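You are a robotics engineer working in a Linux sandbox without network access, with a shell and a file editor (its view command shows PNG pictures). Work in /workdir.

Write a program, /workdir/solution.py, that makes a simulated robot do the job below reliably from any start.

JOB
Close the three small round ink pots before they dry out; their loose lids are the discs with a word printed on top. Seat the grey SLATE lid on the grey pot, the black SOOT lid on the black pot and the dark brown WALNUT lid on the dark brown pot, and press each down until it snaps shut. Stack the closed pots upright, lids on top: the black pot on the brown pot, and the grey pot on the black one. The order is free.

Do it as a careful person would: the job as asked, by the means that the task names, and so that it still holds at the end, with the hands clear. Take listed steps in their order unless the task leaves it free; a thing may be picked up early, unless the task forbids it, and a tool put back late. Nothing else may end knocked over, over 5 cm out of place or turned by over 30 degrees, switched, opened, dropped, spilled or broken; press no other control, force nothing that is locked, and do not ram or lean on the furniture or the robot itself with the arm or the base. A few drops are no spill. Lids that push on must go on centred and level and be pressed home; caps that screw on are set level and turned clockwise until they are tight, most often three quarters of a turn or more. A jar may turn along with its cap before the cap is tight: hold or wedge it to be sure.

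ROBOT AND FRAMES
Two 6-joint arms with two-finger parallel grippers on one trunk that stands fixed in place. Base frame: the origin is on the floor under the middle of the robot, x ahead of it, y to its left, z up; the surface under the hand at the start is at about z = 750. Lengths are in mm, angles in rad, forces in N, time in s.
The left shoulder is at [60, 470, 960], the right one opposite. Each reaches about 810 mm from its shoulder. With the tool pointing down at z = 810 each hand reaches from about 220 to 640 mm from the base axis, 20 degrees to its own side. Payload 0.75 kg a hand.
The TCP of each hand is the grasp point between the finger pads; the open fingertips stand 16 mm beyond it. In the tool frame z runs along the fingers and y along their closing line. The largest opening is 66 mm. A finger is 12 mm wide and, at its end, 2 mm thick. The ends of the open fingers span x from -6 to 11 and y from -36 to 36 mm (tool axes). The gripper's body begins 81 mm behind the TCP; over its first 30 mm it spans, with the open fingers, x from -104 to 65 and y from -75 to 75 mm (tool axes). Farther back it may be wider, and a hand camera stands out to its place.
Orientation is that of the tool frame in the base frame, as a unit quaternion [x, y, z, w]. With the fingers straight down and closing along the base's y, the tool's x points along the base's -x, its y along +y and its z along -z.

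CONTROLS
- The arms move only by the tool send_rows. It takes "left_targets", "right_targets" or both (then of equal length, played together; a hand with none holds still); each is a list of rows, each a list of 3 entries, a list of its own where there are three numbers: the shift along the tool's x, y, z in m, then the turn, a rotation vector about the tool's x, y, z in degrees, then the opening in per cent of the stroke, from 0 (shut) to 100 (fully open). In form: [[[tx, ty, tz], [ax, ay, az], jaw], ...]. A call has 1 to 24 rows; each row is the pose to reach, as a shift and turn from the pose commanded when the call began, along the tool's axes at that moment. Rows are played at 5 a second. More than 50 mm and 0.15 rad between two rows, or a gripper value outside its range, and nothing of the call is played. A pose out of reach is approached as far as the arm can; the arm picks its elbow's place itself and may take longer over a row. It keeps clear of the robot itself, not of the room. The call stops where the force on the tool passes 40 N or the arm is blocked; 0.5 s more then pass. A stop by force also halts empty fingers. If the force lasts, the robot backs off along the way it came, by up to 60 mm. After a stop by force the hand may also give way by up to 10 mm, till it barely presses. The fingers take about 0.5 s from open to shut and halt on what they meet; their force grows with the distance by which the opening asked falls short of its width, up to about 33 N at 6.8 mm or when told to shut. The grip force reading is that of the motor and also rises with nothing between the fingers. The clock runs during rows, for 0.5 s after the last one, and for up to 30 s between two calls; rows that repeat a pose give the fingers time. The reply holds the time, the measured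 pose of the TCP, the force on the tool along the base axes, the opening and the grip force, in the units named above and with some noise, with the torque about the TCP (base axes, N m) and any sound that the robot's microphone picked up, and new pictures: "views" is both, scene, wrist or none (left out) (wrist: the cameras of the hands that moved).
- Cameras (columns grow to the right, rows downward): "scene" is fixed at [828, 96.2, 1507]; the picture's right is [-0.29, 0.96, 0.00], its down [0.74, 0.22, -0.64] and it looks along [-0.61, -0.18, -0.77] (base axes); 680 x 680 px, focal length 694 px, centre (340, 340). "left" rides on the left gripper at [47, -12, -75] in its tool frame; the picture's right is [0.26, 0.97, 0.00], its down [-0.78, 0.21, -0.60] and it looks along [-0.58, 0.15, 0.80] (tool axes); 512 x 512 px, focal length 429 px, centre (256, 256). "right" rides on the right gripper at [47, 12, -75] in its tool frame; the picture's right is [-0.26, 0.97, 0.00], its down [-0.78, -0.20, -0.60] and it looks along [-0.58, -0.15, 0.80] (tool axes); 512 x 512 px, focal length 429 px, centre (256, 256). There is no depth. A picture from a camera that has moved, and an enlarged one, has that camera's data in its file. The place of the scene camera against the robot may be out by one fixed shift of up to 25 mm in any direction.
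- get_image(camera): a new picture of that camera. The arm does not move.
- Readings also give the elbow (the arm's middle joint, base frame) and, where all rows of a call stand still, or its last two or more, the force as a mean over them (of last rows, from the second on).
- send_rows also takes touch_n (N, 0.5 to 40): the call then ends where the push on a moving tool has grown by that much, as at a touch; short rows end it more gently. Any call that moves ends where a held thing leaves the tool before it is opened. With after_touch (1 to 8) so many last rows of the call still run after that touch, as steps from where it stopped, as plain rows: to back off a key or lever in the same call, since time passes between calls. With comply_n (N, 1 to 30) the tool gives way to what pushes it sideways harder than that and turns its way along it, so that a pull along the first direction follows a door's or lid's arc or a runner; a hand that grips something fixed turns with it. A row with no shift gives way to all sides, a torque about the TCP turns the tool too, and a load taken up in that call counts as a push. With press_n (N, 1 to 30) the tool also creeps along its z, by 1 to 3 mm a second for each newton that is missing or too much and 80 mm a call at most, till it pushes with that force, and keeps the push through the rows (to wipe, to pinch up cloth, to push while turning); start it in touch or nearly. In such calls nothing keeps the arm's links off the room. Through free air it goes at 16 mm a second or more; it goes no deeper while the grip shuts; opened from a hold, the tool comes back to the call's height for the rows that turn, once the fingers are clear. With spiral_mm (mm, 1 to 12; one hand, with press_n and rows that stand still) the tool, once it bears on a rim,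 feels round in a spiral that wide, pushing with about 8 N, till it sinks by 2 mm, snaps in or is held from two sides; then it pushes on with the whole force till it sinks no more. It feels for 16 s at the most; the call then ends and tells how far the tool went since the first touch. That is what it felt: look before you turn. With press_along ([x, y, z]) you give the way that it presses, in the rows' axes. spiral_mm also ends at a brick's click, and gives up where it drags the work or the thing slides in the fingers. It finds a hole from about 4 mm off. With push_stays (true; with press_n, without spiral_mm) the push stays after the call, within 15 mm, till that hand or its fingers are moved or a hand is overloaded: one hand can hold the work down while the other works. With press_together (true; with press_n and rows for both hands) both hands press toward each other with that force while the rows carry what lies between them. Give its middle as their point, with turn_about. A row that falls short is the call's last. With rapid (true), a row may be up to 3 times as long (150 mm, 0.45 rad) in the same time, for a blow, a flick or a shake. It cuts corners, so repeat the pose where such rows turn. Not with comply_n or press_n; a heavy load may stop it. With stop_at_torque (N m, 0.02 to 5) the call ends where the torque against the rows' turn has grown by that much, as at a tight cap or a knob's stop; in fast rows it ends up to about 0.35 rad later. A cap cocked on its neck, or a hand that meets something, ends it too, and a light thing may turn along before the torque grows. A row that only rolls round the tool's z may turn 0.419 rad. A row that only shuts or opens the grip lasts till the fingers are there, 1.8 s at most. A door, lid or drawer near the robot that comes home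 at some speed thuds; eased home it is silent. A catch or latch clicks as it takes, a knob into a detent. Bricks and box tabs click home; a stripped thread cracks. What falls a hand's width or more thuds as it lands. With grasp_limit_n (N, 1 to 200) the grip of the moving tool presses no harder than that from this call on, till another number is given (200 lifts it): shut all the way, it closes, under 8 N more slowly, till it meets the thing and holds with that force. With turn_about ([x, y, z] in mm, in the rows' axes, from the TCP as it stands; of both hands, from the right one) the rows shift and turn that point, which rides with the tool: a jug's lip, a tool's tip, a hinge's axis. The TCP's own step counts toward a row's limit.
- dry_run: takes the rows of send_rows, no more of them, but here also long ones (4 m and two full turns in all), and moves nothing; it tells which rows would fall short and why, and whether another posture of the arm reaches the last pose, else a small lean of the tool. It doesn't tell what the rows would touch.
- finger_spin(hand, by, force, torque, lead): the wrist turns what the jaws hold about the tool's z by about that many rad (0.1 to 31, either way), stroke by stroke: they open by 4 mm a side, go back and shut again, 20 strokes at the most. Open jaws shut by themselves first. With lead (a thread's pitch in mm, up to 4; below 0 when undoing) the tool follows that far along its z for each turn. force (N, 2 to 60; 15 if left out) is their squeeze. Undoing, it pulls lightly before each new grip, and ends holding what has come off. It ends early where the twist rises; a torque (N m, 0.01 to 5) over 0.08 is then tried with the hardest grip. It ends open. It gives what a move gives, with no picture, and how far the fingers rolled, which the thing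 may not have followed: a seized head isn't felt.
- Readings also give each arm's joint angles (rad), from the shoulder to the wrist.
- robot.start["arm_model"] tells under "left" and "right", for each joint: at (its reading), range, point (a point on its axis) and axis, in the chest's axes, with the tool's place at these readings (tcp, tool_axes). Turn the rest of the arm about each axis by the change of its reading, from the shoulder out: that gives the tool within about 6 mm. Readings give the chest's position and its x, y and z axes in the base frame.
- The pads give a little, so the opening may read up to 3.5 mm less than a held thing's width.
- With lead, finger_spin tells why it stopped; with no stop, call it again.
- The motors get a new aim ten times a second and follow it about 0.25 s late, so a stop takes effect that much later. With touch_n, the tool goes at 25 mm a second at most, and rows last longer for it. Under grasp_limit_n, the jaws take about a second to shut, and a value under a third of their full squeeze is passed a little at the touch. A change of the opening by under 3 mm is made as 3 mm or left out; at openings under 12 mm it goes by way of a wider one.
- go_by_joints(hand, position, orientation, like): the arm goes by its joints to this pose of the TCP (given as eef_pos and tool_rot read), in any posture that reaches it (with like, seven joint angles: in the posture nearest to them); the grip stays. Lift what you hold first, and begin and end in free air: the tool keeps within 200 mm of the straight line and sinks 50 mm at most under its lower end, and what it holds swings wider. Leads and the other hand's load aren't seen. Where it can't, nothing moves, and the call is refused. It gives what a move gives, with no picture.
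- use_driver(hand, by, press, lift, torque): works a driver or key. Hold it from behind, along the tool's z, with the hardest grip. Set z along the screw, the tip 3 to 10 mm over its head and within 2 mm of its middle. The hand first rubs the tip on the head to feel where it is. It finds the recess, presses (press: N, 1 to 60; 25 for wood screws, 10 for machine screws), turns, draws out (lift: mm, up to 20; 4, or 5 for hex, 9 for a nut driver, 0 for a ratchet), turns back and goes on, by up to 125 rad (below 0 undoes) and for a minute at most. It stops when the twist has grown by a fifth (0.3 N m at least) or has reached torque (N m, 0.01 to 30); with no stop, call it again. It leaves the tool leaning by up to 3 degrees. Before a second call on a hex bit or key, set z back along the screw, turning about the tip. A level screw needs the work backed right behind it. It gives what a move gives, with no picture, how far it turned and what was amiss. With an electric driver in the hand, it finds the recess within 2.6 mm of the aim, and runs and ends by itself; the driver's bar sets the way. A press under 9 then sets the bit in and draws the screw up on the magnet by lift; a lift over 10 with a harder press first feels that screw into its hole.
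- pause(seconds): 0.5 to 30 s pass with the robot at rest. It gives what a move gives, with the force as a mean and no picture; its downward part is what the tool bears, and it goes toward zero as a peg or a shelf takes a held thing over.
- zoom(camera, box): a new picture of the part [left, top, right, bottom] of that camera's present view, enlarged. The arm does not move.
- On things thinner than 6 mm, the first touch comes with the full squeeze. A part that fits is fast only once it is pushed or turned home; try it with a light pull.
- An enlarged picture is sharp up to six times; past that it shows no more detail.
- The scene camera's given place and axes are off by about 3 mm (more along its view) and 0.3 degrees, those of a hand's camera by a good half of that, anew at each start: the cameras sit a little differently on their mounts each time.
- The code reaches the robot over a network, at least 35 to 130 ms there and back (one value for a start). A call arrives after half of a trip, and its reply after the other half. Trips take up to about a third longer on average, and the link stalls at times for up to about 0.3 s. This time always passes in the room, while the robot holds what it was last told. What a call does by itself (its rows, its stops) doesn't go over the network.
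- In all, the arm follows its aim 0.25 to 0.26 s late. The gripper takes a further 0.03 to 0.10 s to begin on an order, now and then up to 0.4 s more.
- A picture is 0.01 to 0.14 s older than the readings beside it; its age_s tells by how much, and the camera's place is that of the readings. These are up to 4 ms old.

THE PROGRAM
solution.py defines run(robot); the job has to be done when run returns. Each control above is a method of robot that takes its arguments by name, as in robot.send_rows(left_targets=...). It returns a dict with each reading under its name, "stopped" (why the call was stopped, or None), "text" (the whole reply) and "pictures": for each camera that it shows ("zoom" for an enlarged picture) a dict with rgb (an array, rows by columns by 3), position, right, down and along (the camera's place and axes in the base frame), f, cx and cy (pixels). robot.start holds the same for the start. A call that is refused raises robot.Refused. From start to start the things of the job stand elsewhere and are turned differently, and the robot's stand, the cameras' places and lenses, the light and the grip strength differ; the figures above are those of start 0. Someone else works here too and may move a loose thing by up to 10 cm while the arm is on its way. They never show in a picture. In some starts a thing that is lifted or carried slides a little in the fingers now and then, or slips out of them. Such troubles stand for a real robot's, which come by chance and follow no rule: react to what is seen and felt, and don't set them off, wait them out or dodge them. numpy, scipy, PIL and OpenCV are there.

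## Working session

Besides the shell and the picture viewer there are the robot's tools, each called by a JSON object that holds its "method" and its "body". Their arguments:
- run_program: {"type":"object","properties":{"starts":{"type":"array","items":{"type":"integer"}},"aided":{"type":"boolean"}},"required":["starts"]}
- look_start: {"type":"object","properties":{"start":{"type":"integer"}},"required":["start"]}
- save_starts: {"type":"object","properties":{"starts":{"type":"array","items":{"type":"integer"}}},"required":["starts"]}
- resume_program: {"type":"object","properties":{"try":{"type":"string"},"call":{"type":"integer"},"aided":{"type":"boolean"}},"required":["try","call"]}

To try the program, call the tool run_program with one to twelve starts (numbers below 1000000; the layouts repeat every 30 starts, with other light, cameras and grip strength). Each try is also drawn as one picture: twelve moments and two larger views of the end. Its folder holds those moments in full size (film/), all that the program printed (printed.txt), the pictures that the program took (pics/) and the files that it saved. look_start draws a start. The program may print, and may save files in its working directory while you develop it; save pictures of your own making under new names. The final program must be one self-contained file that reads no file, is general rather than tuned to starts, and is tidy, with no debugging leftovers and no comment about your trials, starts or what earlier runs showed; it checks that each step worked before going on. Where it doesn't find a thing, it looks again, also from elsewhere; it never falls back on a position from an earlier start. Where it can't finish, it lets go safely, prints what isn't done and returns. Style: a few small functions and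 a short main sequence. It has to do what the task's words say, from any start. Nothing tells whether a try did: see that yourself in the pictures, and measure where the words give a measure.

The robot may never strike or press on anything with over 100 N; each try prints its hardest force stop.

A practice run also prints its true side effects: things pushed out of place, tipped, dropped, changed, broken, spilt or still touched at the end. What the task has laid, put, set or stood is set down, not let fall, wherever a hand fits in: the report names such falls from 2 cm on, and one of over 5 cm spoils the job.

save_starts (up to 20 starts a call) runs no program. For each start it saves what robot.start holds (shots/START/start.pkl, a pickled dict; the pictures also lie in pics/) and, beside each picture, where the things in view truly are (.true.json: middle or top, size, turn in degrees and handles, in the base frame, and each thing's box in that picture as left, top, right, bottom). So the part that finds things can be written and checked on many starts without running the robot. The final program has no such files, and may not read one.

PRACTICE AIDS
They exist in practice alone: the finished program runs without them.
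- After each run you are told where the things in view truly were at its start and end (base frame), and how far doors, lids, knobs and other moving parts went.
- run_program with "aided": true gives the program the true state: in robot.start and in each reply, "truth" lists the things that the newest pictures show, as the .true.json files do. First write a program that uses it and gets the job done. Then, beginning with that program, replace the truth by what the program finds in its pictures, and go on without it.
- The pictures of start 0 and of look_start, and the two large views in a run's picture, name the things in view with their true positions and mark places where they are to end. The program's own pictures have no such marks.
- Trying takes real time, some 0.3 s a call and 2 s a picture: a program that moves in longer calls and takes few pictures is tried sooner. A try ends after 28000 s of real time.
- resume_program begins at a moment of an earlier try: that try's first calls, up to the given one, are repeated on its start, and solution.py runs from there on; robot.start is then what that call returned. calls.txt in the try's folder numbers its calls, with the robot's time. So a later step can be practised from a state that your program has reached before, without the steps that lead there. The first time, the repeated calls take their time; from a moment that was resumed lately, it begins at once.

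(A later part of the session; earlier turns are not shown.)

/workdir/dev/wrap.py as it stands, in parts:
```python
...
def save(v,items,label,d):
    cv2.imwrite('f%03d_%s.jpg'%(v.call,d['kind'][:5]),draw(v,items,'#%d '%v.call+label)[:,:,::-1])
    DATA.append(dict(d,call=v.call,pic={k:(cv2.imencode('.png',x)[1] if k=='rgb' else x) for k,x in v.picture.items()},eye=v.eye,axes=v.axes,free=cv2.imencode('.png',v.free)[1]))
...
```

```bash
cd /workdir && sed -n 1,470p solution.py
```

```text
"""Closes three ink pots with their lids and stacks them, guided by the hands' cameras."""
import itertools
import re

import cv2
import numpy as np
from scipy.ndimage import maximum_filter, maximum_filter1d
from scipy.optimize import lsq_linear
from scipy.spatial.transform import Rotation

STEPS = [("walnut lid", "walnut pot"), ("soot lid", "soot pot"), ("slate lid", "slate pot"),
         ("soot lid", "walnut lid"), ("slate lid", "soot lid")]
ATTEMPTS = 24
POT_SIZE = {"walnut": (21.4, 15.6), "soot": (21.4, 18.0), "slate": (20.4, 14.0)}  # radius, height
WARMTH = {"walnut": 0.09, "soot": 0.03, "slate": -0.02}  # red minus blue, against the table
WORD_HEIGHT = {"walnut": 3.8, "soot": 6.5, "slate": 5.1}
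WORD_LENGTH, LID_HEIGHT, LID_OVERLAP = 25.0, 7.0, 5.0

TABLE, CARRY, NEAR, FAR = 750.0, 32.0, 130.0, 330.0  # the table; heights over it to carry and to look from
LOOKOUTS = [("left", 450, 140), ("right", 450, -140), ("right", 520, -280), ("right", 400, 0), ("left", 540, 20),
            ("left", 500, 280), ("left", 340, 200), ("right", 340, -280), ("right", 560, -100)]

JOINTS = [0, 1, 3, 4, 5, 6]
STIFFNESS = np.array([43, 265, 227, 10, 37, 10]) * 1e3  # N mm / rad
PLAY = np.array([[-2, -30, -5, -2, -6, -2], [2, 9, 9, 2, 2, 2]]) * 1e-3  # lag of each joint, either way
SAG = np.array([0, -6, 0, 0, 0, 0]) * 1e-5  # its change for each mm of reach past 500
DOWNWARD = np.array([[-1, 0, 0, -1, -1, -1], [1, 1, 1, 1, 0, 1]])  # bounds on the joints' steps in a descent
WRIST, REACH, JAW = 200.0, 575.0, 56.0
LEAST_BEND, SHOULDER_ROOM = 0.42, 0.04  # of the elbow; kept free before the shoulder's end, for pressing
TIP = np.array([3.0, 0.0, 16.0])
FINGER_EDGES = np.array([[(7, 0, 15.9), (-1, 0, 16.2)], [(-2.2, 0, 13), (-4.65, 0, -15)], [(8.05, 4, 14), (9.9, 13, 0)],
                         [(7, 0, 16), (-1, 0, 16)], [(-2.57, 0, 13), (-8.48, 0, -15)], [(8.05, 4, 14), (10.2, 13, 0)]])
FINGER = np.array([(8, 0, 16), (8, 3, 16), (-2.3, 0, 16), (-13, 0, -40), (-13, 30, -40), (16, 36, -38), (22, 0, -40)])
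PALM = np.array([(65, y, -81) for y in range(-75, 76, 25)])

UP = np.array([0.0, 0.0, 1.0])
FALLEN = [(14, UP), (38, UP)] + [(9, np.array([0.39 * np.cos(a), 0.39 * np.sin(a), 0.92])) for a in range(6)]  # level, axis
RNG = np.random.default_rng(0)


class Trouble(Exception):
    """A step went wrong in a way that a new attempt may mend."""


# Geometry

def unit(v):
    return v / np.linalg.norm(v, axis=-1, keepdims=True)


def apart(a, b):
    return np.linalg.norm((np.asarray(a) - b)[..., :2], axis=-1)


def along(eye, point, z):
    """Where the ray from the eye through a point has the height z."""
    return eye + (point - eye) * (z - eye[2]) / (point[2] - eye[2])


def turn(vector):
    return Rotation.from_rotvec(vector).as_matrix()


def rotvec(rot):
    return Rotation.from_matrix(rot).as_rotvec()


def tool_frame(yaw, lean):
    return turn([0, 0, yaw]) @ turn([0, -lean, 0]) @ np.diag([-1.0, 1.0, -1.0])


def between(a, b, mm, rad):
    """Evenly spaced poses after a up to b."""
    twist = rotvec(b[1] @ a[1].T)
    count = int(max(np.linalg.norm(b[0] - a[0]) / mm, np.linalg.norm(twist) / rad)) + 1
    return [(a[0] + t * (b[0] - a[0]), turn(t * twist) @ a[1]) for t in np.arange(1, count + 1) / count]


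def profile_of(pile):
    """Radius and height of each corner of the uppermost pot and lid of a pile, from the bottom up."""
    rows, z = [], 0.0
    for colour, kind in map(str.split, pile):
        r, h = POT_SIZE[colour]
        if kind == "pot":
            rows = [(r - .4, z), (r, z + 1)]
            z += h
            rows += [(r - a, z - b) for a, b in ((0, 6.2), (.8, 5.1), (2.25, 4.2), (2.25, 1.6), (3.1, .6), (3.9, 0))]
        else:
            rows, z = rows[:-4], max(z - LID_OVERLAP, 0)
            rows += [(r + a, z + b) for a, b in ((.55, 0), (.75, 1), (.75, 5), (.65, 6), (.3, LID_HEIGHT))]
            z += LID_HEIGHT
    return np.array(rows)


def rings(profile, base, up):
    across = unit(np.cross([0, 1, 0], up))
    angle = np.linspace(0, 2 * np.pi, 72, endpoint=False)
    out = np.outer(np.cos(angle), across) + np.outer(np.sin(angle), np.cross(up, across))
    return base + profile[:, 0, None, None] * out + profile[:, 1, None, None] * up, out


# Seeing

class View:
    """A picture with its camera's place; 'tones' holds its brightness and two hues, 'free' what is not hidden."""

    def __init__(self, picture, eye, axes):
        self.eye, self.axes = eye, axes
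        self.f, self.centre = picture["f"], np.array([picture["cx"], picture["cy"]]) - 0.5
        self.colours = cv2.GaussianBlur(picture["rgb"].astype(np.float32), (0, 0), 1.0)
        r, g, b = np.moveaxis(self.colours / (np.median(self.colours[::4, ::4], axis=(0, 1)) + 5), 2, 0)
        self.tones = np.dstack([(r + g + b) / 3, 2 * (r - g), 2 * (b - g)])
        self.free = np.zeros(g.shape, np.uint8)
        self.free[4:-4, 4:-4] = 1

    def pixels(self, points):
        local = (points - self.eye) @ self.axes
        return self.centre + self.f * local[..., :2] / np.maximum(local[..., 2:], 1)

    def scale(self, point):
        return self.f / max((point - self.eye) @ self.axes[:, 2], 30)

    def hide(self, points):
        hull = cv2.convexHull(np.clip(self.pixels(points), -9e3, 9e3).astype(np.int32))
        cv2.fillConvexPoly(self.free, hull, 0)
        cv2.polylines(self.free, [hull], True, 0, int(1.5 * self.scale(points[0])) + 1)


def sample(image, pixels):
    pixels = pixels.astype(np.float32)
    return cv2.remap(image, pixels[..., 0], pixels[..., 1], cv2.INTER_LINEAR)


def visible_edges(profile, base, up, eye):
    """Points on the corners of a turned body that the eye sees, their tangents and their weights."""
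    points, out = rings(profile, base, up)
    ray = eye - points
    side = np.diff(np.vstack([[0, profile[0, 1]], profile, [0, profile[-1, 1]]]), axis=0)
    normal = side[:, 1, None, None] * out - side[:, 0, None, None] * up
    below, above = (ray * normal[:-1]).sum(-1) > 0, (ray * normal[1:]).sum(-1) > 0
    reach = (profile[:, 1, None, None] - profile[:, 1, None]) / (ray @ up)
    hit = points + reach[..., None] * ray - base - profile[:, 1, None, None, None] * up
    through = np.linalg.norm(hit, axis=-1) < profile[:, 0, None, None] - 0.02
    seen = (below | above) & ~(through & (reach > 0)).any(0)
    outline = (below != above) & ~(through & (reach < 0)).any(0)
    bend = np.abs(np.diff(np.arctan2(side[:, 1], side[:, 0])))[:, None]
    seen &= outline | ((bend > 0.3) & (profile[:, 1:] > profile[0, 1] + 2))
    return points[seen], np.broadcast_to(np.cross(up, out), points.shape)[seen], np.where(outline, 1, 0.4)[seen]


def edge_scan(view, points, tangents, width):
    """Edge strength across each point's edge, where that is in view, and how shifting the point moves it."""
    at = view.pixels(points)
    lengthwise = unit(view.pixels(points + 0.1 * tangents) - at)
    across = lengthwise[:, ::-1] * [1, -1]
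    lines = at[:, None] + np.arange(-width - 1, width + 1.1, 0.5)[:, None] * across[:, None]
    tones = np.mean([sample(view.tones, lines + k * lengthwise[:, None]) for k in (-4, -2, 0, 2, 4)], axis=0)
    strength = np.linalg.norm(tones[:, 4:] - tones[:, :-4], axis=2)
    free = -maximum_filter1d(-sample(view.free, lines).astype(int), 9, axis=1)[:, 2:-2]
    noise = np.median(strength[free > 0]) if free.any() else 0
    moves = np.stack([((view.pixels(points + 0.01 * e) - at) * across).sum(1) / 0.01 for e in np.eye(3)], 1)
    return np.maximum(strength - noise, 0), free, moves


def align(view, edges, width, jacobian, precision, pull, tries):
    """The small motion that lays a model's edges on the picture's, and how well they fit then (0 to 1)."""
    points, tangents, weight = edges
    strength, free, moves = edge_scan(view, points, tangents, width)
    J = jacobian(points, moves)
    peak = (strength == maximum_filter1d(strength, 7, axis=1)) * free * strength / (strength + 0.04)
    peak[:, [0, -1]] = 0
    row, col = np.nonzero(peak > 0.1)
    if len(row) < 20:
        return np.zeros(len(pull)), 0.0
    a, b, c = (strength[row, col + k] for k in (-1, 0, 1))
    offset = (col + 0.5 * (a - c) / np.minimum(a - 2 * b + c, -1e-6)) / 2 - width
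    worth = peak[row, col] * weight[row]
    steps = np.arange(peak.shape[1]) / 2 - width
    table = np.zeros_like(peak)
    np.maximum.at(table, row, worth[:, None] * np.exp(-0.5 * ((steps - offset[:, None]) / 1.2) ** 2))

    def merit(x):
        cols = np.clip(np.rint((x @ J.T + width) * 2).astype(int), 0, len(steps) - 1)
        return table[np.arange(len(J)), cols].sum(1) - 0.5 * np.einsum("ni,ij,nj->n", x - pull, precision, x - pull)

    def polish(x):
        for spread in (1.5, 1.0, 1.0, 0.8):
            w = worth * np.exp(-0.5 * ((offset - J[row] @ x) / spread) ** 2)
            x = np.linalg.solve(J[row].T @ (J[row] * w[:, None]) + precision, J[row].T @ (w * offset) + precision @ pull)
        return x

    seeds = np.zeros((1, len(pull)))
    if tries:
        draw = RNG.choice(len(row), (tries, len(pull)), p=worth ** 3 / (worth ** 3).sum())
        Jd = J[row[draw]]
        rhs = np.einsum("nki,nk->ni", Jd, offset[draw]) + precision @ pull
        drawn = np.linalg.solve(np.einsum("nki,nkj->nij", Jd, Jd) + precision, rhs[..., None])[..., 0]
        seeds = np.vstack([seeds, pull, drawn[np.argsort(-merit(drawn))[:12]]])
    fits = np.array([polish(x) for x in seeds])
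    merits = merit(fits)
    return fits[merits.argmax()], merits.max() / max(weight @ free[:, len(steps) // 2], 15)


def fit_body(view, profile, base, up, spread, tilt_spread):
    """Place, axis and goodness of fit of a turned body; the spreads say how far base and up may be off."""
    precision = np.diag(1 / np.r_[np.broadcast_to(spread, 3), tilt_spread, tilt_spread] ** 2)
    base0, up0 = base, up
    for reach, tries in ((5, 3000), (2, 1500), (0.7, 0), (0.7, 0)):
        x, score = align(view, visible_edges(profile, base, up, view.eye), int(reach * view.scale(base)) + 3,
                         lambda points, moves: np.c_[moves, np.cross(points - base, moves)[:, :2]],
                         precision, np.r_[base0 - base, np.cross(up, up0)[:2]], tries)
        base, up = base + x[:3], turn(np.r_[x[3:], 0]) @ up
    return base, up, score


def round_spots(view, middle, span, height, radius=21.5, grid=1.5):
    """Votes and places of upright cylinders that may stand within span of middle, best first."""
    pad = int(radius / grid) + 2
    steps = grid * np.arange(-pad - int(span / grid), pad + int(span / grid) + 1)
    X, Y = np.meshgrid(middle[0] + steps, middle[1] + steps, indexing="ij")
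    tones = cv2.GaussianBlur(view.tones, (0, 0), max(0.1, 0.6 * grid * view.scale(middle) - 1))
    slopes = []
    for z in (middle[2], middle[2] + height):
        pixels = view.pixels(np.dstack([X, Y, np.full_like(X, z)]))
        free = cv2.erode(sample(view.free, pixels), np.ones((3, 3)))[..., None]
        gx, gy = (cv2.Sobel(sample(tones, pixels), -1, 1 - k, k, scale=0.125) * free for k in (1, 0))
        slopes.append(((gx * gx - gy * gy).sum(2), 2 * (gx * gy).sum(2)))
    X, Y, votes = X[pad:-pad, pad:-pad], Y[pad:-pad, pad:-pad], 0
    for angle in np.linspace(0, 2 * np.pi, 36, endpoint=False):
        c, s = np.cos(angle), np.sin(angle)
        i, j = pad + round(radius * c / grid), pad + round(radius * s / grid)
        part = np.s_[i:i - 2 * pad, j:j - 2 * pad]
        foot, top = (np.sqrt(np.maximum(a[part] * (c * c - s * s) + b[part] * 2 * c * s, 0)) for a, b in slopes)
        edge = np.where((view.eye[0] - X) * c + (view.eye[1] - Y) * s > 0, foot, top)
        votes = votes + edge / (edge + 0.04) / 36
    peaks = np.argwhere((votes == maximum_filter(votes, int(14 / grid))) & (votes >= min(0.3, votes.max())))
    return sorted(((votes[i, j], np.array([X[i, j], Y[i, j], middle[2]])) for i, j in peaks), key=lambda p: -p[0])


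def find_body(view, profile, near, axis, tilt_spread):
    """Fits a turned body that stands within 20 mm of near."""
    foot, shoulder = profile[0, 1], profile[profile[:, 0] > profile[0, 0], 1].max() + 1
    spots = [spot - foot * UP for _, spot in round_spots(view, near + foot * UP, 20, shoulder - foot)]
    fits = []
    for start in [spots[0], near] + spots[1:3]:
        base, up, score = fit_body(view, profile, start, axis, 10, tilt_spread)
        fits.append((score - 0.012 * abs(base[2] - near[2]), (base, up, score)))
        if fits[-1][0] > 0.5:
            break
    return max(fits, key=lambda fit: fit[0])[1]


def read_word(view, centre, up):
    """The colour whose name is most like the print on a disc, and how like it is (up to 1)."""
    x, y = np.meshgrid(np.arange(-14, 14.1, 0.4), np.arange(-4.4, 4.5, 0.4))
    out = rings(np.zeros((1, 2)), centre, up)[1][[0, 18]]
    spun = (x - 1j * y).ravel() * np.exp(1j * np.radians(np.arange(0, 360, 2)))[:, None]
    grey = cv2.GaussianBlur(view.tones[..., 0], (0, 0), 0.15 * view.scale(centre))
    seen = sample(grey, view.pixels(centre + np.dstack([spun.real, spun.imag]) @ out))
    seen = seen - seen.mean(1, keepdims=True)
    seen = seen / (np.linalg.norm(seen, axis=1, keepdims=True) + 0.1)
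    likeness = {}
    for colour, height in WORD_HEIGHT.items():
        word = cv2.putText(np.zeros((300, 900), np.uint8), colour.upper(), (150, 200), cv2.FONT_HERSHEY_COMPLEX, 4, 255, 11)
        left, top, w, h = cv2.boundingRect(word)
        sx, sy = w / WORD_LENGTH, h / height
        word = cv2.GaussianBlur(word.astype(np.float32), (0, 0), 0.3 * sx, sigmaY=0.3 * sy)
        prints = np.array([sample(word, np.dstack([left + w / 2 + (x + dx) * sx, top + h / 2 + (y + dy) * sy])).ravel()
                           for dx, dy in itertools.product(np.arange(-1.2, 1.3, 0.4), repeat=2)])
        likeness[colour] = (seen @ unit(prints - prints.mean(1, keepdims=True)).T).max()
    return max(likeness.items(), key=lambda item: item[1])


def warmth(view, profile, base, up):
    """Red minus blue on the top and the neck of an open pot, against the brighter half of the picture."""
    colours = view.colours[::4, ::4].reshape(-1, 3)
    table = np.median(colours[colours[:, 1] >= np.median(colours[:, 1])], axis=0) + 5
    points, out = rings(np.vstack([profile[-1] * [0.6, 1], profile[-4:-2].mean(0)]), base, up)
    pot = np.median(sample(view.colours, view.pixels(points[:, out @ (view.eye - base) > 0])), axis=1) / table
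    return np.mean(pot[:, 0] - pot[:, 2])


def plain_top(view, profile, base, up):
    """Whether the top of a body is evenly bright, as that of an open pot is."""
    points = rings(profile[-1] * np.c_[np.linspace(0.2, 0.85, 8), np.ones(8)], base, up)[0]
    return sample(view.tones, view.pixels(points))[..., 0].std() < 0.06


def identify(view, spot, piles, rests, tilt_spread):
    """Which pile, resting in one of these ways, shows its top at spot: its merit, parts, place and axis, or None."""
    matches = []
    for pile, (level, axis) in itertools.product(piles, rests):
        profile, (colour, kind) = profile_of(pile), pile[-1].split()
        near = along(view.eye, spot, TABLE + level + profile[-1, 1]) - profile[-1, 1] * axis
        base, up, score = find_body(view, profile, near, axis, tilt_spread)
        word, likeness = read_word(view, base + profile[-1, 1] * up, up)
        if kind == "lid" and word == colour and likeness > 0.55 and score > 0.35:
            matches.append((score + likeness, pile, base, up))
        elif kind == "pot" and likeness < 0.5:
            merit = score - abs(warmth(view, profile, base, up) - WARMTH[colour])
            if merit > (0.27 if plain_top(view, profile, base, up) else 0.38):
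                matches.append((merit, pile, base, up))
    return max(matches, key=lambda match: match[0], default=None)


# Moving

class Ear:
    """Counts the lids that were heard to snap shut and have not popped open since."""

    def __init__(self):
        self.shut = 0

    def hear(self, reply):
        words = re.findall(r"\w+", reply["text"])
        self.shut += words.count("snap") - words.count("pop")


class Hand:
    """One arm. Its soft joints trail their command, and 'skew' is how its tool lies askew of the readings."""

    def __init__(self, robot, ear, side):
        self.robot, self.ear, self.side, self.sign = robot, ear, side, 1 if side == "left" else -1
        model, chest = robot.start["arm_model"][side], np.array(robot.start["chest position"])
        self.q0, self.ends = np.array(model["at"])[JOINTS], np.array(model["range"])[JOINTS].T + [[0.015], [-0.015]]
        self.pivots, self.axes = np.array(model["point"])[JOINTS] + chest, unit(np.array(model["axis"])[JOINTS])
        self.home = np.array(model["tcp"]) + chest, turn(rotvec(np.transpose(model["tool_axes"])))
        self.shoulder = np.r_[self.pivots[0, :2], self.pivots[1, 2]]
        self.skew, self.skew_spread = np.eye(3), 0.06
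        self.play, self.lead, self.way = PLAY.copy(), np.zeros(6), np.zeros(6)
        self.jaw, self.load = 100.0, None
        self.read(robot.start)
        self.command = self.pos, self.read_rot
        self.eye = np.array([47.2, -12.4 * self.sign, -75.2])
        self.optics = turn([0, 0, -0.2591 * self.sign]) @ np.array([[0, -.8026, -.5965], [1, 0, 0], [0, -.5965, .8026]])
        self.find_camera(robot.start["pictures"][side])

    @property
    def rot(self):
        return self.read_rot @ self.skew

    def forward(self, q):
        rot, shift, axes, pivots = np.eye(3), np.zeros(3), [], []
        for axis, pivot, step in zip(self.axes, self.pivots, turn(self.axes * (q - self.q0)[:, None])):
            axes.append(rot @ axis)
            pivots.append(rot @ pivot + shift)
            shift, rot = shift + rot @ (pivot - step @ pivot), rot @ step
        pos = rot @ self.home[0] + shift
        return pos, rot @ self.home[1], np.c_[np.cross(axes, pos - np.array(pivots)), axes].T

    def inverse(self, pos, rot, q):
        weights = np.array([1, 1, 1, 200, 200, 200])
        for _ in range(40):
            at, facing, J = self.forward(q)
            miss, J = weights * np.r_[pos - at, rotvec(rot @ facing.T)], weights[:, None] * J
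            if np.abs(miss).max() < 0.01:
                break
            step = np.linalg.solve(J.T @ J + 10 * np.eye(6), J.T @ miss)
            q = q + step / max(1, np.abs(step).max() / 0.3)
        return q

    def reach_for(self, pos, rot, q):
        """The joint angles for a pose, which is drawn in toward the shoulder if it is too far out."""
        for pull in range(0, 100, 2):
            angles = self.inverse(pos - pull * unit((pos - self.shoulder) * [1, 1, 0]), rot, q)
            if angles[1] < self.ends[1, 1] - SHOULDER_ROOM and angles[2] > LEAST_BEND:
                break
        return angles

    def bearing(self, point):
        return np.arctan2(*(point - self.shoulder)[1::-1])

    def stretch(self, pos, rot):
        return np.linalg.norm(pos - WRIST * rot @ self.skew[2] - self.shoulder)

    def read(self, reply):
        self.reply, self.opening = reply, reply[self.side + "_opening"]
        self.pos = np.array(reply[self.side + "_eef_pos"])
        self.read_rot = Rotation.from_quat(reply[self.side + "_tool_rot"]).as_matrix()
        self.q = self.inverse(self.pos, self.read_rot, np.array(reply[self.side + "_joint angles"])[JOINTS])

    def resync(self):
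        """Commands the present place outright, as the commanded pose is unknown after a row has fallen short."""
        self.command = pos, rot = self.forward(np.clip(self.q + self.lead, *self.ends))[:2]
        self.read(self.robot.go_by_joints(hand=self.side, position=pos.tolist(), like=self.reply[self.side + "_joint angles"],
                                          orientation=Rotation.from_matrix(rot).as_quat().tolist()))

    def send(self, joint_path, settle=2):
        """Plays a path of joint commands; returns why it ended early, or None."""
        poses = [self.command]
        for q in joint_path:
            poses += between(poses[-1], self.forward(np.clip(q, *self.ends))[:2], 48, 0.145)
        poses = poses[1:] + poses[-1:] * settle
        for first in range(0, len(poses), 24):
            (at, facing), part = self.command, poses[first:first + 24]
            rows = [[((p - at) @ facing / 1000).tolist(), np.degrees(rotvec(facing.T @ r)).tolist(), self.jaw]
                    for p, r in part]
            self.read(self.robot.send_rows(**{self.side + "_targets": rows}))
            self.command = part[-1]
            self.ear.hear(self.reply)
            if self.reply["stopped"]:
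                self.command, self.lead, self.way = (self.pos, self.read_rot), np.zeros(6), np.zeros(6)
                return self.reply["stopped"]
            if "out of reach" in self.reply["text"]:
                self.resync()
                return "out of reach"

    def follow(self, joint_path, free):
        """Leads each joint along the path by its lag, which it learns on moves through free air."""
        q, commands = self.q, []
        for new in joint_path:
            way, q = np.where(np.abs(new - q) > 8e-4, np.sign(new - q), self.way), new
            self.lead = np.where(way == self.way, self.lead, np.where(way > 0, self.play[1], self.play[0]))
            self.way = way
            commands.append(q + self.lead + SAG * (apart(self.forward(q)[0], self.shoulder) - 500))
        halt = self.send(commands)
        if free and halt:
            raise Trouble(halt)
        if free:
            self.lead = self.lead + q - self.q
            learnt = self.play + 0.35 * (self.lead - self.play) * (self.way == [[-1], [1]])
            self.play = np.clip(learnt, PLAY - 0.015, PLAY + 0.015)

    def move(self, *goals, pace=30, free=True):
        path = [self.q]
        for start, goal in zip([(self.pos, self.rot), *goals], goals):
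            for pos, rot in between(start, goal, pace, 0.12):
                path.append(self.reach_for(pos, rot @ self.skew.T, path[-1]))
        self.follow(path[1:], free)

    def lower(self, pos, rot, free=True):
        """A short, exact step down: none of the big joints turns back, so their lag stays as it is."""
        weights = np.array([1, 1, 1, 60, 60, 60])
        miss = weights * np.r_[pos - self.pos, rotvec(rot @ self.rot.T)]
        step = lsq_linear(weights[:, None] * self.forward(self.q)[2], miss, DOWNWARD, method="bvls").x
        self.follow([self.q + step / 2, self.q + step], free)

    def slope(self, goal, gap):
        """The way to the point, gap above a goal, from which the joints come down on it without turning back."""
        slant = (645 - min(apart(goal, self.shoulder), REACH)) / 450
        return gap * UP + np.clip(slant * (gap - 3), 0, 8) * unit((goal - self.shoulder) * [1, 1, 0])

    def travel(self, pos, rot):
        """Takes the empty hand to a pose, well above all that stands on the table."""
        high, self.jaw = TABLE + 110, max(self.jaw, JAW / 0.66)
        self.move((np.r_[self.pos[:2], max(self.pos[2], high)], self.rot), (np.r_[pos[:2], max(pos[2], high)], rot),
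                  (pos, rot), pace=45)

    def park(self):
        place = np.array([300, 430 * self.sign, TABLE + 230])
        if apart(self.pos, place) > 30:
            self.travel(place, tool_frame(0, 0))

    def grip(self, width):
        self.jaw = float(np.clip(width / 0.66, 0, 100))
        self.send([], settle=4)

    def press_shut(self, lids):
        """Pushes straight down, harder each time, until so many lids are shut; tells whether they are."""
        rest, give = self.inverse(*self.command, self.q), -self.forward(self.q)[2][2] / STIFFNESS
        for newtons in (12, 18, 26):
            if self.ear.shut < lids and self.load:
                self.check_load()
            if self.ear.shut >= lids or self.load and self.load_tilt() > 0.17:
                break
            self.send([rest + share * newtons * give for share in (0.3, 0.6, 0.8, 1, 1, 1, 1, 1, 1, 1, 0.5, 0)])
        return self.ear.shut >= lids

    def find_camera(self, picture):
        """Puts the camera where it has to be for the open fingertips to look as they do."""
```

```bash
cd /workdir && sed -n 470,890p solution.py
```

```text
        """Puts the camera where it has to be for the open fingertips to look as they do."""
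        ends = FINGER_EDGES + [0, self.opening / 2, 0]
        ends[:, :, 1] *= np.repeat([-self.sign, self.sign], 3)[:, None]
        points = np.linspace(ends[:, 0], ends[:, 1], 10).reshape(-1, 3)
        edges, eye = (points, np.tile(unit(ends[:, 1] - ends[:, 0]), (10, 1)), np.ones(60)), self.eye
        for width, tries in ((25, 1500), (4, 0), (4, 0)):
            shift, score = align(View(picture, eye, self.optics), edges, width, lambda _, moves: moves,
                                 np.eye(3) / 9, np.zeros(3), tries)
            eye = eye - shift
        if score > 0.5:
            self.eye = eye

    def view(self, picture):
        view = View(picture, self.pos + self.rot @ self.eye, self.rot @ self.optics)
        for side in (-1, 1):
            view.hide(self.pos + ((FINGER + [0, self.opening / 2, 0]) * [1, side, 1]) @ self.rot.T)
        return view

    def look(self):
        return self.view(self.robot.get_image(camera=self.side)["pictures"][self.side])

    def close_up(self, point, radius=36):
        local = ((point - self.pos) @ self.rot - self.eye) @ self.optics
        half = np.clip(429 * radius * np.linalg.norm(local) / local[2] ** 2, 43, 256)
        middle = np.clip(256 + 429 * local[:2] / local[2], half, 512 - half)
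        box = np.rint(np.r_[middle - half, middle + half]).astype(int).tolist()
        return self.view(self.robot.zoom(camera=self.side, box=box)["pictures"]["zoom"])

    def overlook(self, point, height):
        """Goes to where the point shows midway between the fingertips."""
        for lean in np.arange(0, 0.8, 0.02):
            rot = tool_frame(self.bearing(point) if height == NEAR else -0.26 * self.sign, lean)
            ray = rot @ (TIP - self.eye)
            pos = point + ray * height / ray[2] - rot @ TIP
            if self.stretch(pos, rot) < REACH:
                break
        self.travel(pos, rot)

    def level(self, seen, axis=UP):
        """Learns the tool's skew from how a known axis is seen; returns what that does to places just seen."""
        fix, pos = turn(np.cross(seen, axis)), self.pos
        self.skew, self.skew_spread = self.read_rot.T @ fix @ self.rot, 0.02
        return lambda point: pos + fix @ (point - pos)

    def sight(self, profile, base, axis=UP, rough=False):
        """The exact place of a thing that should stand at base."""
        view = self.close_up(base + profile[[0, -1], 1].mean() * UP, 36 + 10 * rough)
        if rough:
            base, seen, score = find_body(view, profile, base, axis, self.skew_spread)
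        else:
            base, seen, score = fit_body(view, profile, base, axis, 3, self.skew_spread)
        if score < 0.3:
            raise Trouble("it is not where it was")
        return self.level(seen, axis)(base)

    def holds(self):
        return self.opening > 2 * self.load[0][0, 0] - 7

    def check_load(self):
        """Sees how the held thing sits in the fingers; returns the view with that thing masked."""
        if not self.holds():
            raise Trouble("nothing is in the fingers")
        profile, base, up = self.load
        view = self.close_up(self.load_place() - 3 * UP, 42)
        base, up, score = fit_body(view, profile, self.load_place(), self.rot @ up, 4, 0.1)
        if score < 0.4:
            raise Trouble("it has slid in the fingers")
        self.load = profile, (base - self.pos) @ self.rot, up @ self.rot
        view.hide(rings(profile, base, up)[0].reshape(-1, 3))
        return view

    def load_pose(self, base, rot):
        """The pose near rot that holds the load level with its foot at base."""
        rot = turn(np.cross(rot @ self.load[2], UP)) @ rot
        return base - rot @ self.load[1], rot

    def load_place(self):
        return self.pos + self.rot @ self.load[1]

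    def load_tilt(self):
        return apart(self.rot @ self.load[2], 0)

    def seat(self, top, rot, slack, closing):
        """Lowers the load to a hair over a point, and presses it shut if it is a lid; tells whether that worked."""
        shut = self.ear.shut
        for gap in (12, 7, 4, 2, 1, 0.5):
            self.lower(*self.load_pose(top + self.slope(top, gap), rot))
            if self.ear.shut != shut:
                return True
            self.check_load()
            miss = self.load_place() - top
            if miss[2] < 2.5 + 20 * self.load_tilt():
                break
        if apart(miss, 0) > slack or miss[2] > 6 or self.load_tilt() > 0.07:
            return False
        if closing:
            self.lower(*self.load_pose(top - 3 * UP, rot), free=False)
        return self.press_shut(shut + closing)

    def sink(self):
        self.move(self.load_pose(np.r_[self.load_place()[:2], TABLE], self.rot), pace=5, free=False)

    def release(self):
        self.load = None
        self.grip(JAW)
        self.move((self.pos + 35 * UP, self.rot), pace=12)


def grasp_pose(base, profile, rot, axis=UP):
    """The pose with the fingertips at the lower edge of a pile's lid."""
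    sine, tilt = -rot[2, 0], turn(np.cross(UP, axis))
    height = max(profile[-1, 1] - LID_HEIGHT - 1, 1) + (5 - 3 * sine) * sine + 4 * apart(axis, 0)
    return base + tilt @ (height * UP - rot @ (TIP + [3 * sine, 0, 0])), tilt @ rot


# The job

class Desk:
    """What stands where. A pile is a list of parts from the bottom up and goes by the name of its top part."""

    def __init__(self, robot):
        self.ear = Ear()
        self.hands = {side: Hand(robot, self.ear, side) for side in ("left", "right")}
        self.piles = {f"{colour} {kind}": [f"{colour} {kind}"] for colour in POT_SIZE for kind in ("lid", "pot")}
        self.places, self.axes, self.others, self.ground = {}, {}, [], []
        self.taken, self.vain_searches = None, 0

    def profile(self, name):
        return profile_of(self.piles[name])

    def use(self, side):
        self.hands["left" if side == "right" else "right"].park()
        return self.hands[side]

    def nearest(self, name):
        return self.use(min(self.hands, key=lambda side: apart(self.hands[side].shoulder, self.places[name])))

    def recognise(self, hand, spot, found):
        """What stands at a spot; a lid that has gone missing may also lie on or lean against another thing."""
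        view = hand.close_up(spot, 44)
        missing = [pile for name, pile in self.piles.items()
                   if self.taken and name.endswith("lid") and name not in self.places | found]
        return identify(view, spot, self.piles.values(), [(0, UP)], hand.skew_spread) \
            or identify(view, spot, missing, FALLEN, 0.15)

    def scan(self, hand, point, height):
        """Looks at the table round a point and notes all that it can name there."""
        middle, span = np.r_[point[:2], TABLE], 110 if height == NEAR else 300
        hand.overlook(middle, height)
        view, tallest = hand.look(), max(self.profile(name)[-1, 1] for name in self.piles)
        tops = [(votes, foot + h * UP) for h in {10, tallest - 2} for votes, foot in round_spots(view, middle, span, h)]
        self.others = [other for other in self.others if apart(other, point) > 60]
        tried, found = [], {}
        for votes, top in [(0.6, point)] * (height == NEAR) + sorted(tops, key=lambda top: -top[0]):
            spot = along(view.eye, top, TABLE + 10)
            if votes > 0.58 and len(tried) < 12 and all(apart(spot, other) > room for other, room in tried):
                match = self.recognise(hand, spot, found)
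                if match is None:
                    tried.append((spot, 20))
                    self.others += [spot] * bool(votes > 0.7)
                else:
                    name = match[1][-1]
                    tried.append((along(view.eye, match[2] + self.profile(name)[-1, 1] * UP, TABLE + 10), 36))
                    found[name] = max(match, found.get(name, (0,)), key=lambda match: match[0])
        self.note(hand, found)

    def note(self, hand, found):
        upright = {name: axis for name, (*_, axis) in found.items() if apart(axis, 0) < 0.03 + 2.5 * hand.skew_spread}
        correct = hand.level(unit(np.median(list(upright.values()), axis=0))) if upright else np.copy
        for name, (*_, base, axis) in found.items():
            self.places[name], self.axes[name] = correct(base), UP if name in upright else axis
            self.others = [other for other in self.others if apart(other, base) > 36]

    def find(self, *names):
        for side, x, y in LOOKOUTS:
            if not all(name in self.places for name in names):
                self.scan(self.use(side), np.array([x, y, TABLE]), FAR)
        for name in names:
            if name not in self.places:
                self.vain_searches += 1
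                raise Trouble(f"the {name} is nowhere to be seen")

    def inspect(self, hand, name):
        """Makes sure from close by that a pile is about where it was, and whole."""
        old, pile = self.places.pop(name), self.piles[name]
        self.scan(hand, old + self.profile(name)[-1, 1] * UP, NEAR)
        if name not in self.places or apart(self.places[name], old) > 45:
            self.scan(hand, old, FAR)
            if name in self.places or len(pile) < 3:
                raise Trouble(f"the {name} is not where it was")
        if len(pile) > 1 and (name not in self.places or self.places[name][2] < TABLE - 6):
            cut = -2 if len(pile) > 2 else -1
            self.piles.update({name: pile[cut:], pile[cut - 1]: pile[:cut]})
            self.places.update({name: old, pile[cut - 1]: old})
            raise Trouble(f"the {name} has come off")
        self.ground.append(self.places[name])

    def obstacles(self, *but):
        piles = [(*place[:2], TABLE + self.profile(name)[-1, 1]) for name, place in self.places.items() if name not in but]
        return np.array(piles + [(*other[:2], TABLE + 20) for other in self.others] + [(0, 0, 0)])

    def posture(self, hand, profile, bases, obstacles):
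        """The cost of the best way to hold a pile at all these places with one lean, and the tool's frames."""
        edge = np.linspace(FINGER[[1, 2]], FINGER[[5, 4]], 8).reshape(-1, 3) + [0, JAW / 2, 0]
        hull, plans = np.vstack([edge, edge * [1, -1, 1], PALM]), []

        def rate(base, lean, swing):
            pos, rot = grasp_pose(base, profile, tool_frame(hand.bearing(base) + swing, lean))
            points = (pos + hull @ rot.T)[:, None]
            gap = np.maximum(apart(points, obstacles) - 22, points[..., 2] - obstacles[:, 2]).min()
            stretch = hand.stretch(pos, rot)
            wrist_bend = 0.65 + 0.002 * (stretch - 445) - lean
            return (max(stretch - REACH, 0) / 5) ** 2 + (max(12 - gap, 0) / 5) ** 2 + (max(0.3 - wrist_bend, 0) / 0.15) ** 2 \
                + 0.5 * swing ** 2, rot

        for lean in np.arange(0, 0.8, 0.04):
            best = [min((rate(base, lean, swing) for swing in np.arange(-1.4, 1.41, 0.175)), key=lambda r: r[0])
                    for base in bases]
            plans.append(((lean / 0.3) ** 2 + sum(cost for cost, _ in best), [rot for _, rot in best]))
        return min(plans, key=lambda plan: plan[0])

    def free_spot(self, name, cost):
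        """A place between those where things have stood that is well clear of all other things."""
        corners = self.ground + list(self.places.values())
        spots = np.vstack([np.linspace(a, b, 9) for a, b in itertools.combinations_with_replacement(corners, 2)])
        room = apart(spots[:, None], self.obstacles(name)).min(1)
        return np.r_[spots[np.argmin(cost(spots) + 8 * np.maximum(80 - room, 0)), :2], TABLE]

    def hover(self, hand, name, rot):
        """Takes the open fingers over a pile and measures its place from there."""
        profile, axis = self.profile(name), self.axes[name]
        pos, rot = grasp_pose(self.places[name], profile, rot, axis)
        hand.travel(pos + hand.slope(pos, 30), rot)
        self.places[name] = hand.sight(profile, self.places[name], axis, rough=True)

    def pick(self, hand, name, rot):
        hand.jaw = JAW / 0.66
        self.hover(hand, name, rot)
        profile, base, axis = self.profile(name), self.places[name], self.axes[name]
        for gap in (14, 8, 3, 0, 0):
            pos, facing = grasp_pose(base, profile, rot, axis)
            hand.lower(pos + hand.slope(base, gap), facing)
            base = hand.sight(profile, base, axis)
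            if hand.pos[2] < grasp_pose(base, profile, rot, axis)[0][2] + 0.7:
                break
        hand.load = profile, (base - hand.pos) @ hand.rot * [1, 0, 1], axis @ hand.rot
        self.taken, shut = (hand, name, base), self.ear.shut
        hand.grip(0)
        if self.ear.shut < shut:
            hand.release()
            raise Trouble(f"the {name} has popped open in the fingers")
        hand.move((hand.pos + max(TABLE + CARRY - base[2], 12) * UP, facing), pace=10)
        hand.check_load()

    def carry(self, hand, name, goal, rot):
        """Carries the load in short legs, low over the table and higher only where a pile is in the way."""
        obstacles = self.obstacles(name)
        for place, facing in between((hand.load_place(), hand.rot), (goal, rot), 40, 0.4)[:-1]:
            over = obstacles[:, 2] + 11 - np.maximum(apart(obstacles, place) - 90, 0)
            hand.move(hand.load_pose(np.r_[place[:2], max(TABLE + CARRY, over.max())], facing), pace=14)
            if not hand.holds():
                raise Trouble("nothing is in the fingers")
        hand.move(hand.load_pose(goal, rot), pace=10)

    def set_down(self, hand, name, spot, rot=None):
        if rot is None:
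            rot = self.posture(hand, self.profile(name), [spot], self.obstacles(name))[1][0]
        spot = np.r_[spot[:2], min(self.taken[2][2], TABLE + 2)]
        self.carry(hand, name, spot + CARRY * UP, rot)
        for gap in (20, 10, 4, 1):
            hand.lower(*hand.load_pose(spot + gap * UP, rot))
            if hand.load_place()[2] > spot[2] + gap + 7:
                self.others.append(spot)
                raise Trouble("something stands in the way")
        self.places[name] = hand.load_place()
        hand.release()

    def sight_under(self, hand, name, target, rot):
        """Carries the load to where the target's near side shows under it; tells whether the target is there."""
        profile, base, ahead = self.profile(target), self.places[target], -unit(rot[:, 0] * [1, 1, 0])
        for shift in (0, 9):
            self.carry(hand, name, base + profile[-1, 1] * UP + hand.slope(base, 18) + shift * ahead, rot)
            seen, _, score = fit_body(hand.check_load(), profile, base, UP, (1.5, 1.5, 0.7), 0.005)
            if score > 0.29:
                self.places[target] = seen
                return True
        return False

    def join(self, name, target):
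        self.piles[name] = self.piles.pop(target) + self.piles[name]
        self.places[name] = self.places.pop(target)

    def set_down_shut(self, hand, lid, pot, rot):
        """Sets down a pot that has come along with its lid, which shows that the lid is fast."""
        self.join(lid, pot)
        profile, (_, base, up) = self.profile(lid), hand.load
        hand.load = profile, base - (profile[-1, 1] - LID_HEIGHT) * up, up
        self.set_down(hand, lid, self.places[lid], rot)

    def put_on(self, hand, name, target, rot):
        """Seats the load on the target, and lifts it for a new try where that does not work."""
        closing = target.endswith("pot")
        for tries, slack in enumerate((2, 2.5, 3, 3, 4)):
            if not self.sight_under(hand, name, target, rot):
                if closing and tries:
                    return self.set_down_shut(hand, name, target, rot)
                raise Trouble(f"the {target} is not where it was")
            if hand.seat(self.places[target] + self.profile(target)[-1, 1] * UP, rot, slack, closing):
                self.join(name, target)
                hand.release()
                self.places[name] = hand.sight(self.profile(name), self.places[name], rough=True)
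                return
        raise Trouble(f"the {name} does not go on")

    def move_aside(self, hand, name, cost):
        """Moves a pile to the free spot of least cost."""
        self.scan(hand, self.free_spot(name, cost), NEAR)
        self.inspect(hand, name)
        spot = self.free_spot(name, cost)
        self.pick(hand, name, self.posture(hand, self.profile(name), [self.places[name], spot], self.obstacles(name))[1][0])
        self.set_down(hand, name, spot)

    def transfer(self, name, target):
        """Puts a pile on the target, or on a spot that both hands reach where one hand alone cannot do it."""
        self.find(name, target)

        def plan(hand):
            goal = self.places[target] + self.profile(target)[-1, 1] * UP
            return self.posture(hand, self.profile(name), [self.places[name], goal], self.obstacles(name, target))

        def reach(spots):
            return np.max([apart(spots, hand.shoulder) for hand in self.hands.values()], axis=0)

        cost, side = min((plan(hand)[0], side) for side, hand in self.hands.items())
        for part in (name, target):
            movable = "walnut pot" not in self.piles[part]
            if cost > 4 and movable and reach(self.places[part]) > reach(self.free_spot(part, reach)) + 20:
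                return self.move_aside(self.nearest(part), part, reach)
        hand = self.use(side)
        self.inspect(hand, name)
        if self.places[name][2] > TABLE + 7 or self.axes[name] is not UP:
            if target.endswith("lid") and self.axes[name] is UP and apart(self.places[name], self.places[target]) < 7:
                return self.join(name, target)
            return self.move_aside(hand, name, lambda spots: apart(spots, self.places[name]))
        self.inspect(hand, target)
        frames = plan(hand)[1]
        self.hover(hand, target, frames[1])
        skew = hand.skew
        self.pick(hand, name, frames[0])
        hand.skew = skew
        self.put_on(hand, name, target, frames[1])

    def free_hands(self):
        """Puts back what a hand still holds after a step that failed, or notes where it was lost."""
        if self.taken and self.taken[0].load:
            hand, name, origin = self.taken
            self.places[name] = np.r_[hand.load_place()[:2], TABLE]
            if not hand.holds():
                return hand.release()
            hand.move((hand.pos + np.clip(TABLE + CARRY - hand.load_place()[2], 10, 30) * UP, hand.rot), pace=8, free=False)
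            self.set_down(hand, name, self.free_spot(name, lambda spots: apart(spots, origin)))

    def press_on(self, hand, name, lids):
        """Presses on the middle of a pile with the shut fingertips."""
        self.inspect(hand, name)
        rot = self.posture(hand, self.profile(name), [self.places[name]], self.obstacles(name))[1][0]
        self.hover(hand, name, rot)
        top = self.places[name] + self.profile(name)[-1, 1] * UP
        hand.grip(0)
        for gap in (12, 7, 3, -2):
            hand.lower(top + hand.slope(top, gap) - rot @ TIP, rot, free=gap > 5)
        hand.press_shut(lids)
        hand.move((hand.pos + 25 * UP, rot), pace=8)

    def mend(self):
        """Presses the closed pots again, the one last handled first, while a lid is loose by the sound of it."""
        lids = len(POT_SIZE) - sum(name.endswith("pot") for name in self.piles)
        closed = [name for name, pile in self.piles.items() if len(pile) > 1]
        for name in 2 * sorted(closed, key=lambda name: name != self.taken[1]):
            if self.ear.shut < lids:
                self.find(name)
                self.press_on(self.nearest(name), name, lids)
        if self.ear.shut < lids:
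            print("A lid may be loose: it was pressed, but not heard to snap.")
        self.ear.shut = lids

    def steps_left(self):
        return [(name, target) for name, target in STEPS if target in self.piles]

    def work(self):
        """Does the next step; returns True once there is none and the finished stack has been seen."""
        self.free_hands()
        self.mend()
        if self.steps_left():
            self.transfer(*self.steps_left()[0])
            return False
        self.find("slate lid")
        self.inspect(self.nearest("slate lid"), "slate lid")
        return True


def attempt(robot, action):
    try:
        return action()
    except (Trouble, robot.Refused) as trouble:
        print("Trouble:", trouble)


def run(robot):
    desk = Desk(robot)
    done = any(attempt(robot, desk.work) for _ in range(ATTEMPTS) if desk.vain_searches < 3)
    for _ in range(3):
        attempt(robot, desk.free_hands)
    for hand in desk.hands.values():
        for action in [hand.sink, hand.release, hand.park] if hand.load else [hand.park]:
            attempt(robot, action)
    for name, target in desk.steps_left():
        print(f"Not done: the {name} is not on the {target}.")
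    print("The pots are closed and stacked." if done else "The finished stack was not seen.")
```

```bash
cd /workdir && python -c "
from PIL import Image, ImageDraw
def sheet(files,out,w=400,cols=4):
    rows=(len(files)+cols-1)//cols
    S=Image.new('RGB',(w*cols,w*rows))
    for i,f in enumerate(files):
        im=Image.open(f).convert('RGB').resize((w,w))
        ImageDraw.Draw(im).text((4,4),f.split('/')[-1],fill=(255,255,0))
        S.paste(im,((i%cols)*w,(i//cols)*w))
    S.save(out)
p='runs/047_start328/pics/'
sheet([p+x for x in ['243_zoom.png','246_zoom.png','248_right.png','249_zoom.png']],'dev/end328.png')
p='runs/047_start322/pics/'
sheet([p+x for x in ['203_zoom.png','205_zoom.png','207_zoom.png','209_zoom.png','211_zoom.png','214_zoom.png','218_right.png','219_zoom.png']],'dev/ev322.png')
"; ls runs/047_start322/pics | grep png | awk -F_ '$1>=150' | tr '\n' ' '; ls runs/047_start322/film
```

```text
151_zoom.png 156_zoom.png 158_zoom.png 161_zoom.png 163_zoom.png 165_zoom.png 167_zoom.png 169_zoom.png 174_zoom.png 177_left.png 178_zoom.png 179_zoom.png 181_zoom.png 183_left.png 184_zoom.png 186_zoom.png 189_zoom.png 191_zoom.png 193_zoom.png 195_zoom.png 198_zoom.png 203_zoom.png 205_zoom.png 207_zoom.png 209_zoom.png 211_zoom.png 214_zoom.png 218_right.png 219_zoom.png 221_right.png 222_zoom.png 224_zoom.png 226_zoom.png 229_zoom.png 231_zoom.png 233_zoom.png 236_zoom.png 261_right.png 262_zoom.png 264_right.png 265_zoom.png 268_zoom.png 270_zoom.png 272_zoom.png 274_zoom.png 276_zoom.png 279_zoom.png 295_left.png 296_zoom.png 298_left.png 299_zoom.png 301_zoom.png 303_zoom.png 305_zoom.png 307_zoom.png 309_zoom.png 312_zoom.png 314_zoom.png 317_zoom.png 322_zoom.png 324_zoom.png 326_zoom.png 328_zoom.png 330_zoom.png 333_zoom.png 335_zoom.png 337_zoom.png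 339_zoom.png 342_zoom.png 344_left.png 345_zoom.png 00_0s.png
01_32s.png
02_48s.png
03_70s.png
04_100s.png
05_120s.png
06_155s.png
07_186s.png
08_230s.png
09_287s.png
10_337s.png
11_410s.png
```

View /workdir/dev/end328.png

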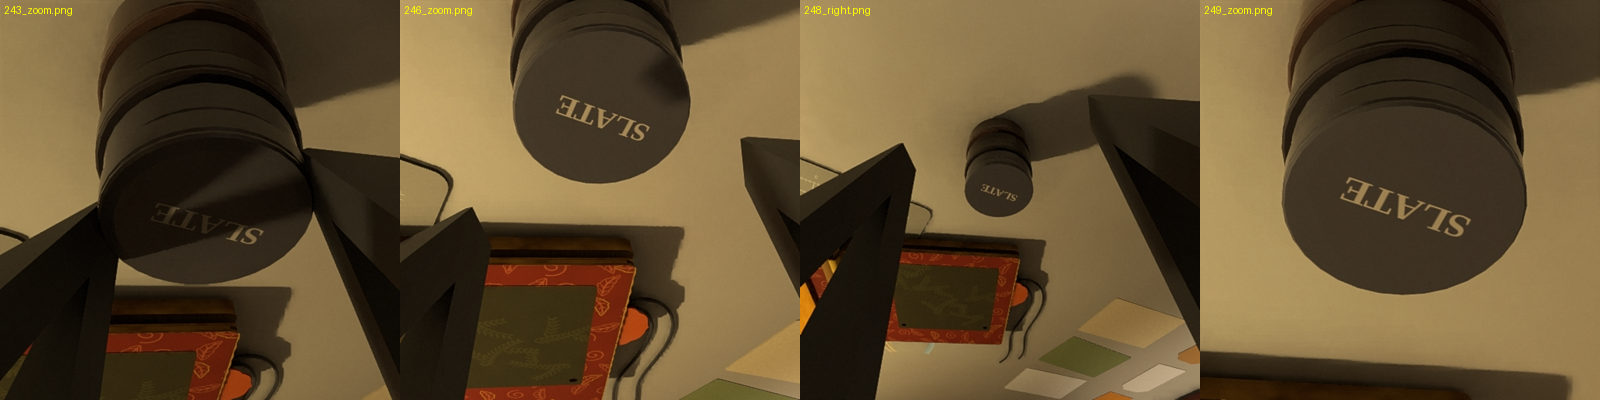

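View /workdir/dev/ev322.png

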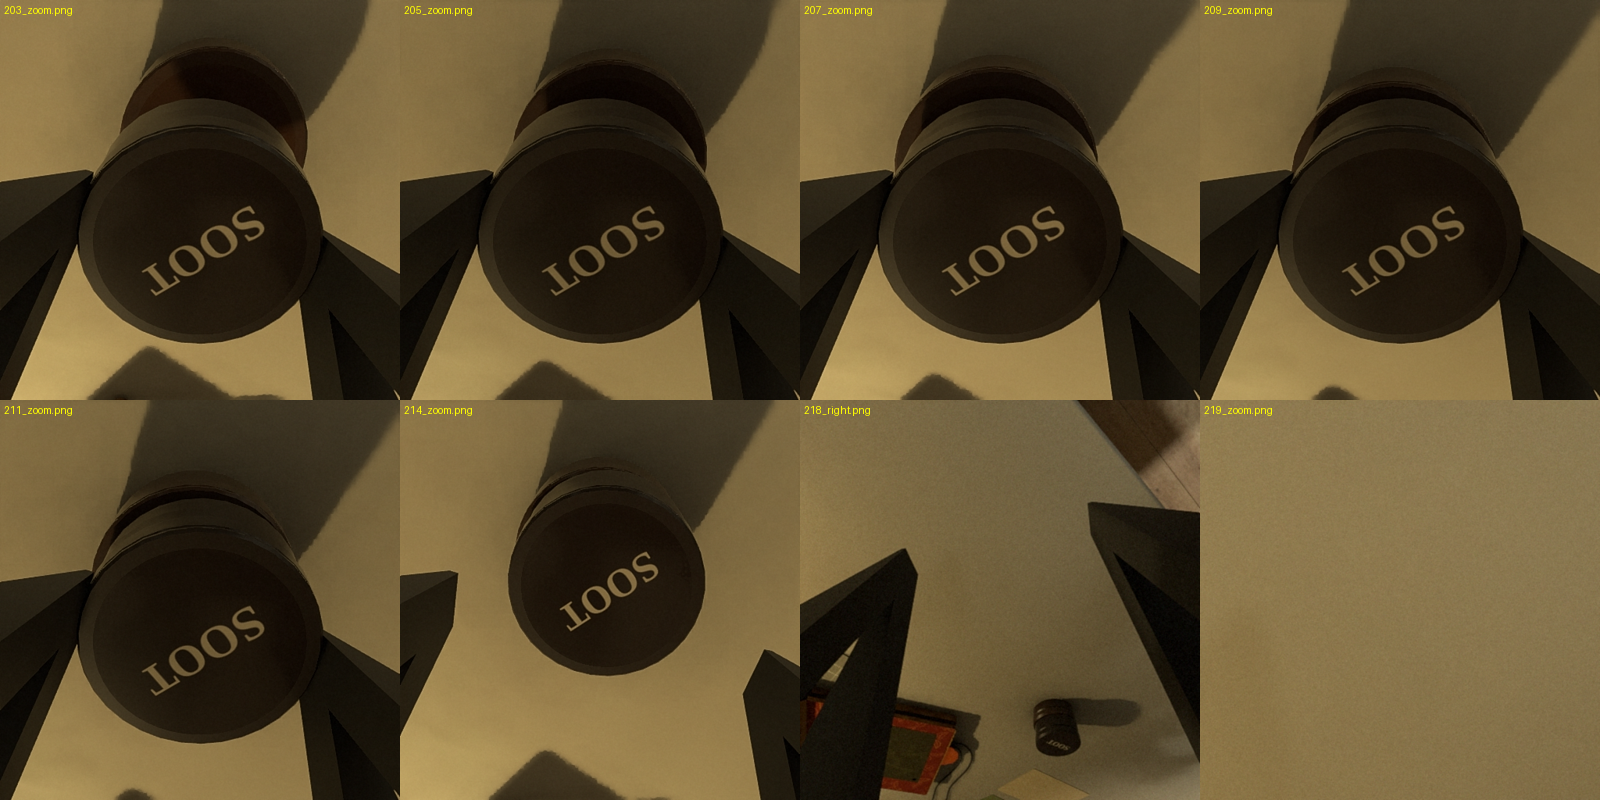

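```bash
cd /workdir && python -c "
from PIL import Image, ImageDraw
def sheet(files,out,w=400,cols=4):
    rows=(len(files)+cols-1)//cols
    S=Image.new('RGB',(w*cols,w*rows))
    for i,f in enumerate(files):
        im=Image.open(f).convert('RGB').resize((w,w))
        ImageDraw.Draw(im).text((4,4),f.split('/')[-1],fill=(255,255,0))
        S.paste(im,((i%cols)*w,(i//cols)*w))
    S.save(out)
p='runs/047_start322/pics/'
sheet([p+x for x in ['218_right.png','221_right.png','233_zoom.png','236_zoom.png','261_right.png','262_zoom.png','264_right.png','265_zoom.png']],'dev/ev322b.png')
"; cat dev/stub.py; ls dev
```

```text
import sys
sys.path.insert(0,'/workdir/dev')
import wrap
def run(robot):
    wrap.main(robot)
__pycache__
a1.py
a2.py
a3.py
a4.py
a5.py
a6.py
a7.py
a8.py
a9.py
arm.py
arm0.py
b1.py
b2.py
c1.py
c10.py
c2.py
c3.pkl
c3.py
c4.py
c5.py
c6.pkl
c6.py
c7.py
c8.py
c9.py
col.pkl
col.py
col2.pkl
col2.py
crop.py
d1.py
d2.py
d3.py
dbg.py
ed.py
end328.png
ev322.png
ev322b.png
exp1.py
exp2.py
exp3.py
exp4.py
faults.json
idd.py
idrep.py
idstat.py
jl.py
kin.py
lag.pkl
m.png
m2.png
mm.py
mont.py
seg.py
slide.py
sol.py
sol_v21.py
sol_v24.py
sol_v27.py
sol_v29.py
sol_v37.py
sol_v38.py
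sol_v39.py
sol_v45.py
st.py
stub.py
su.py
summ.py
vis.py
vis0.py
wrap.py
```

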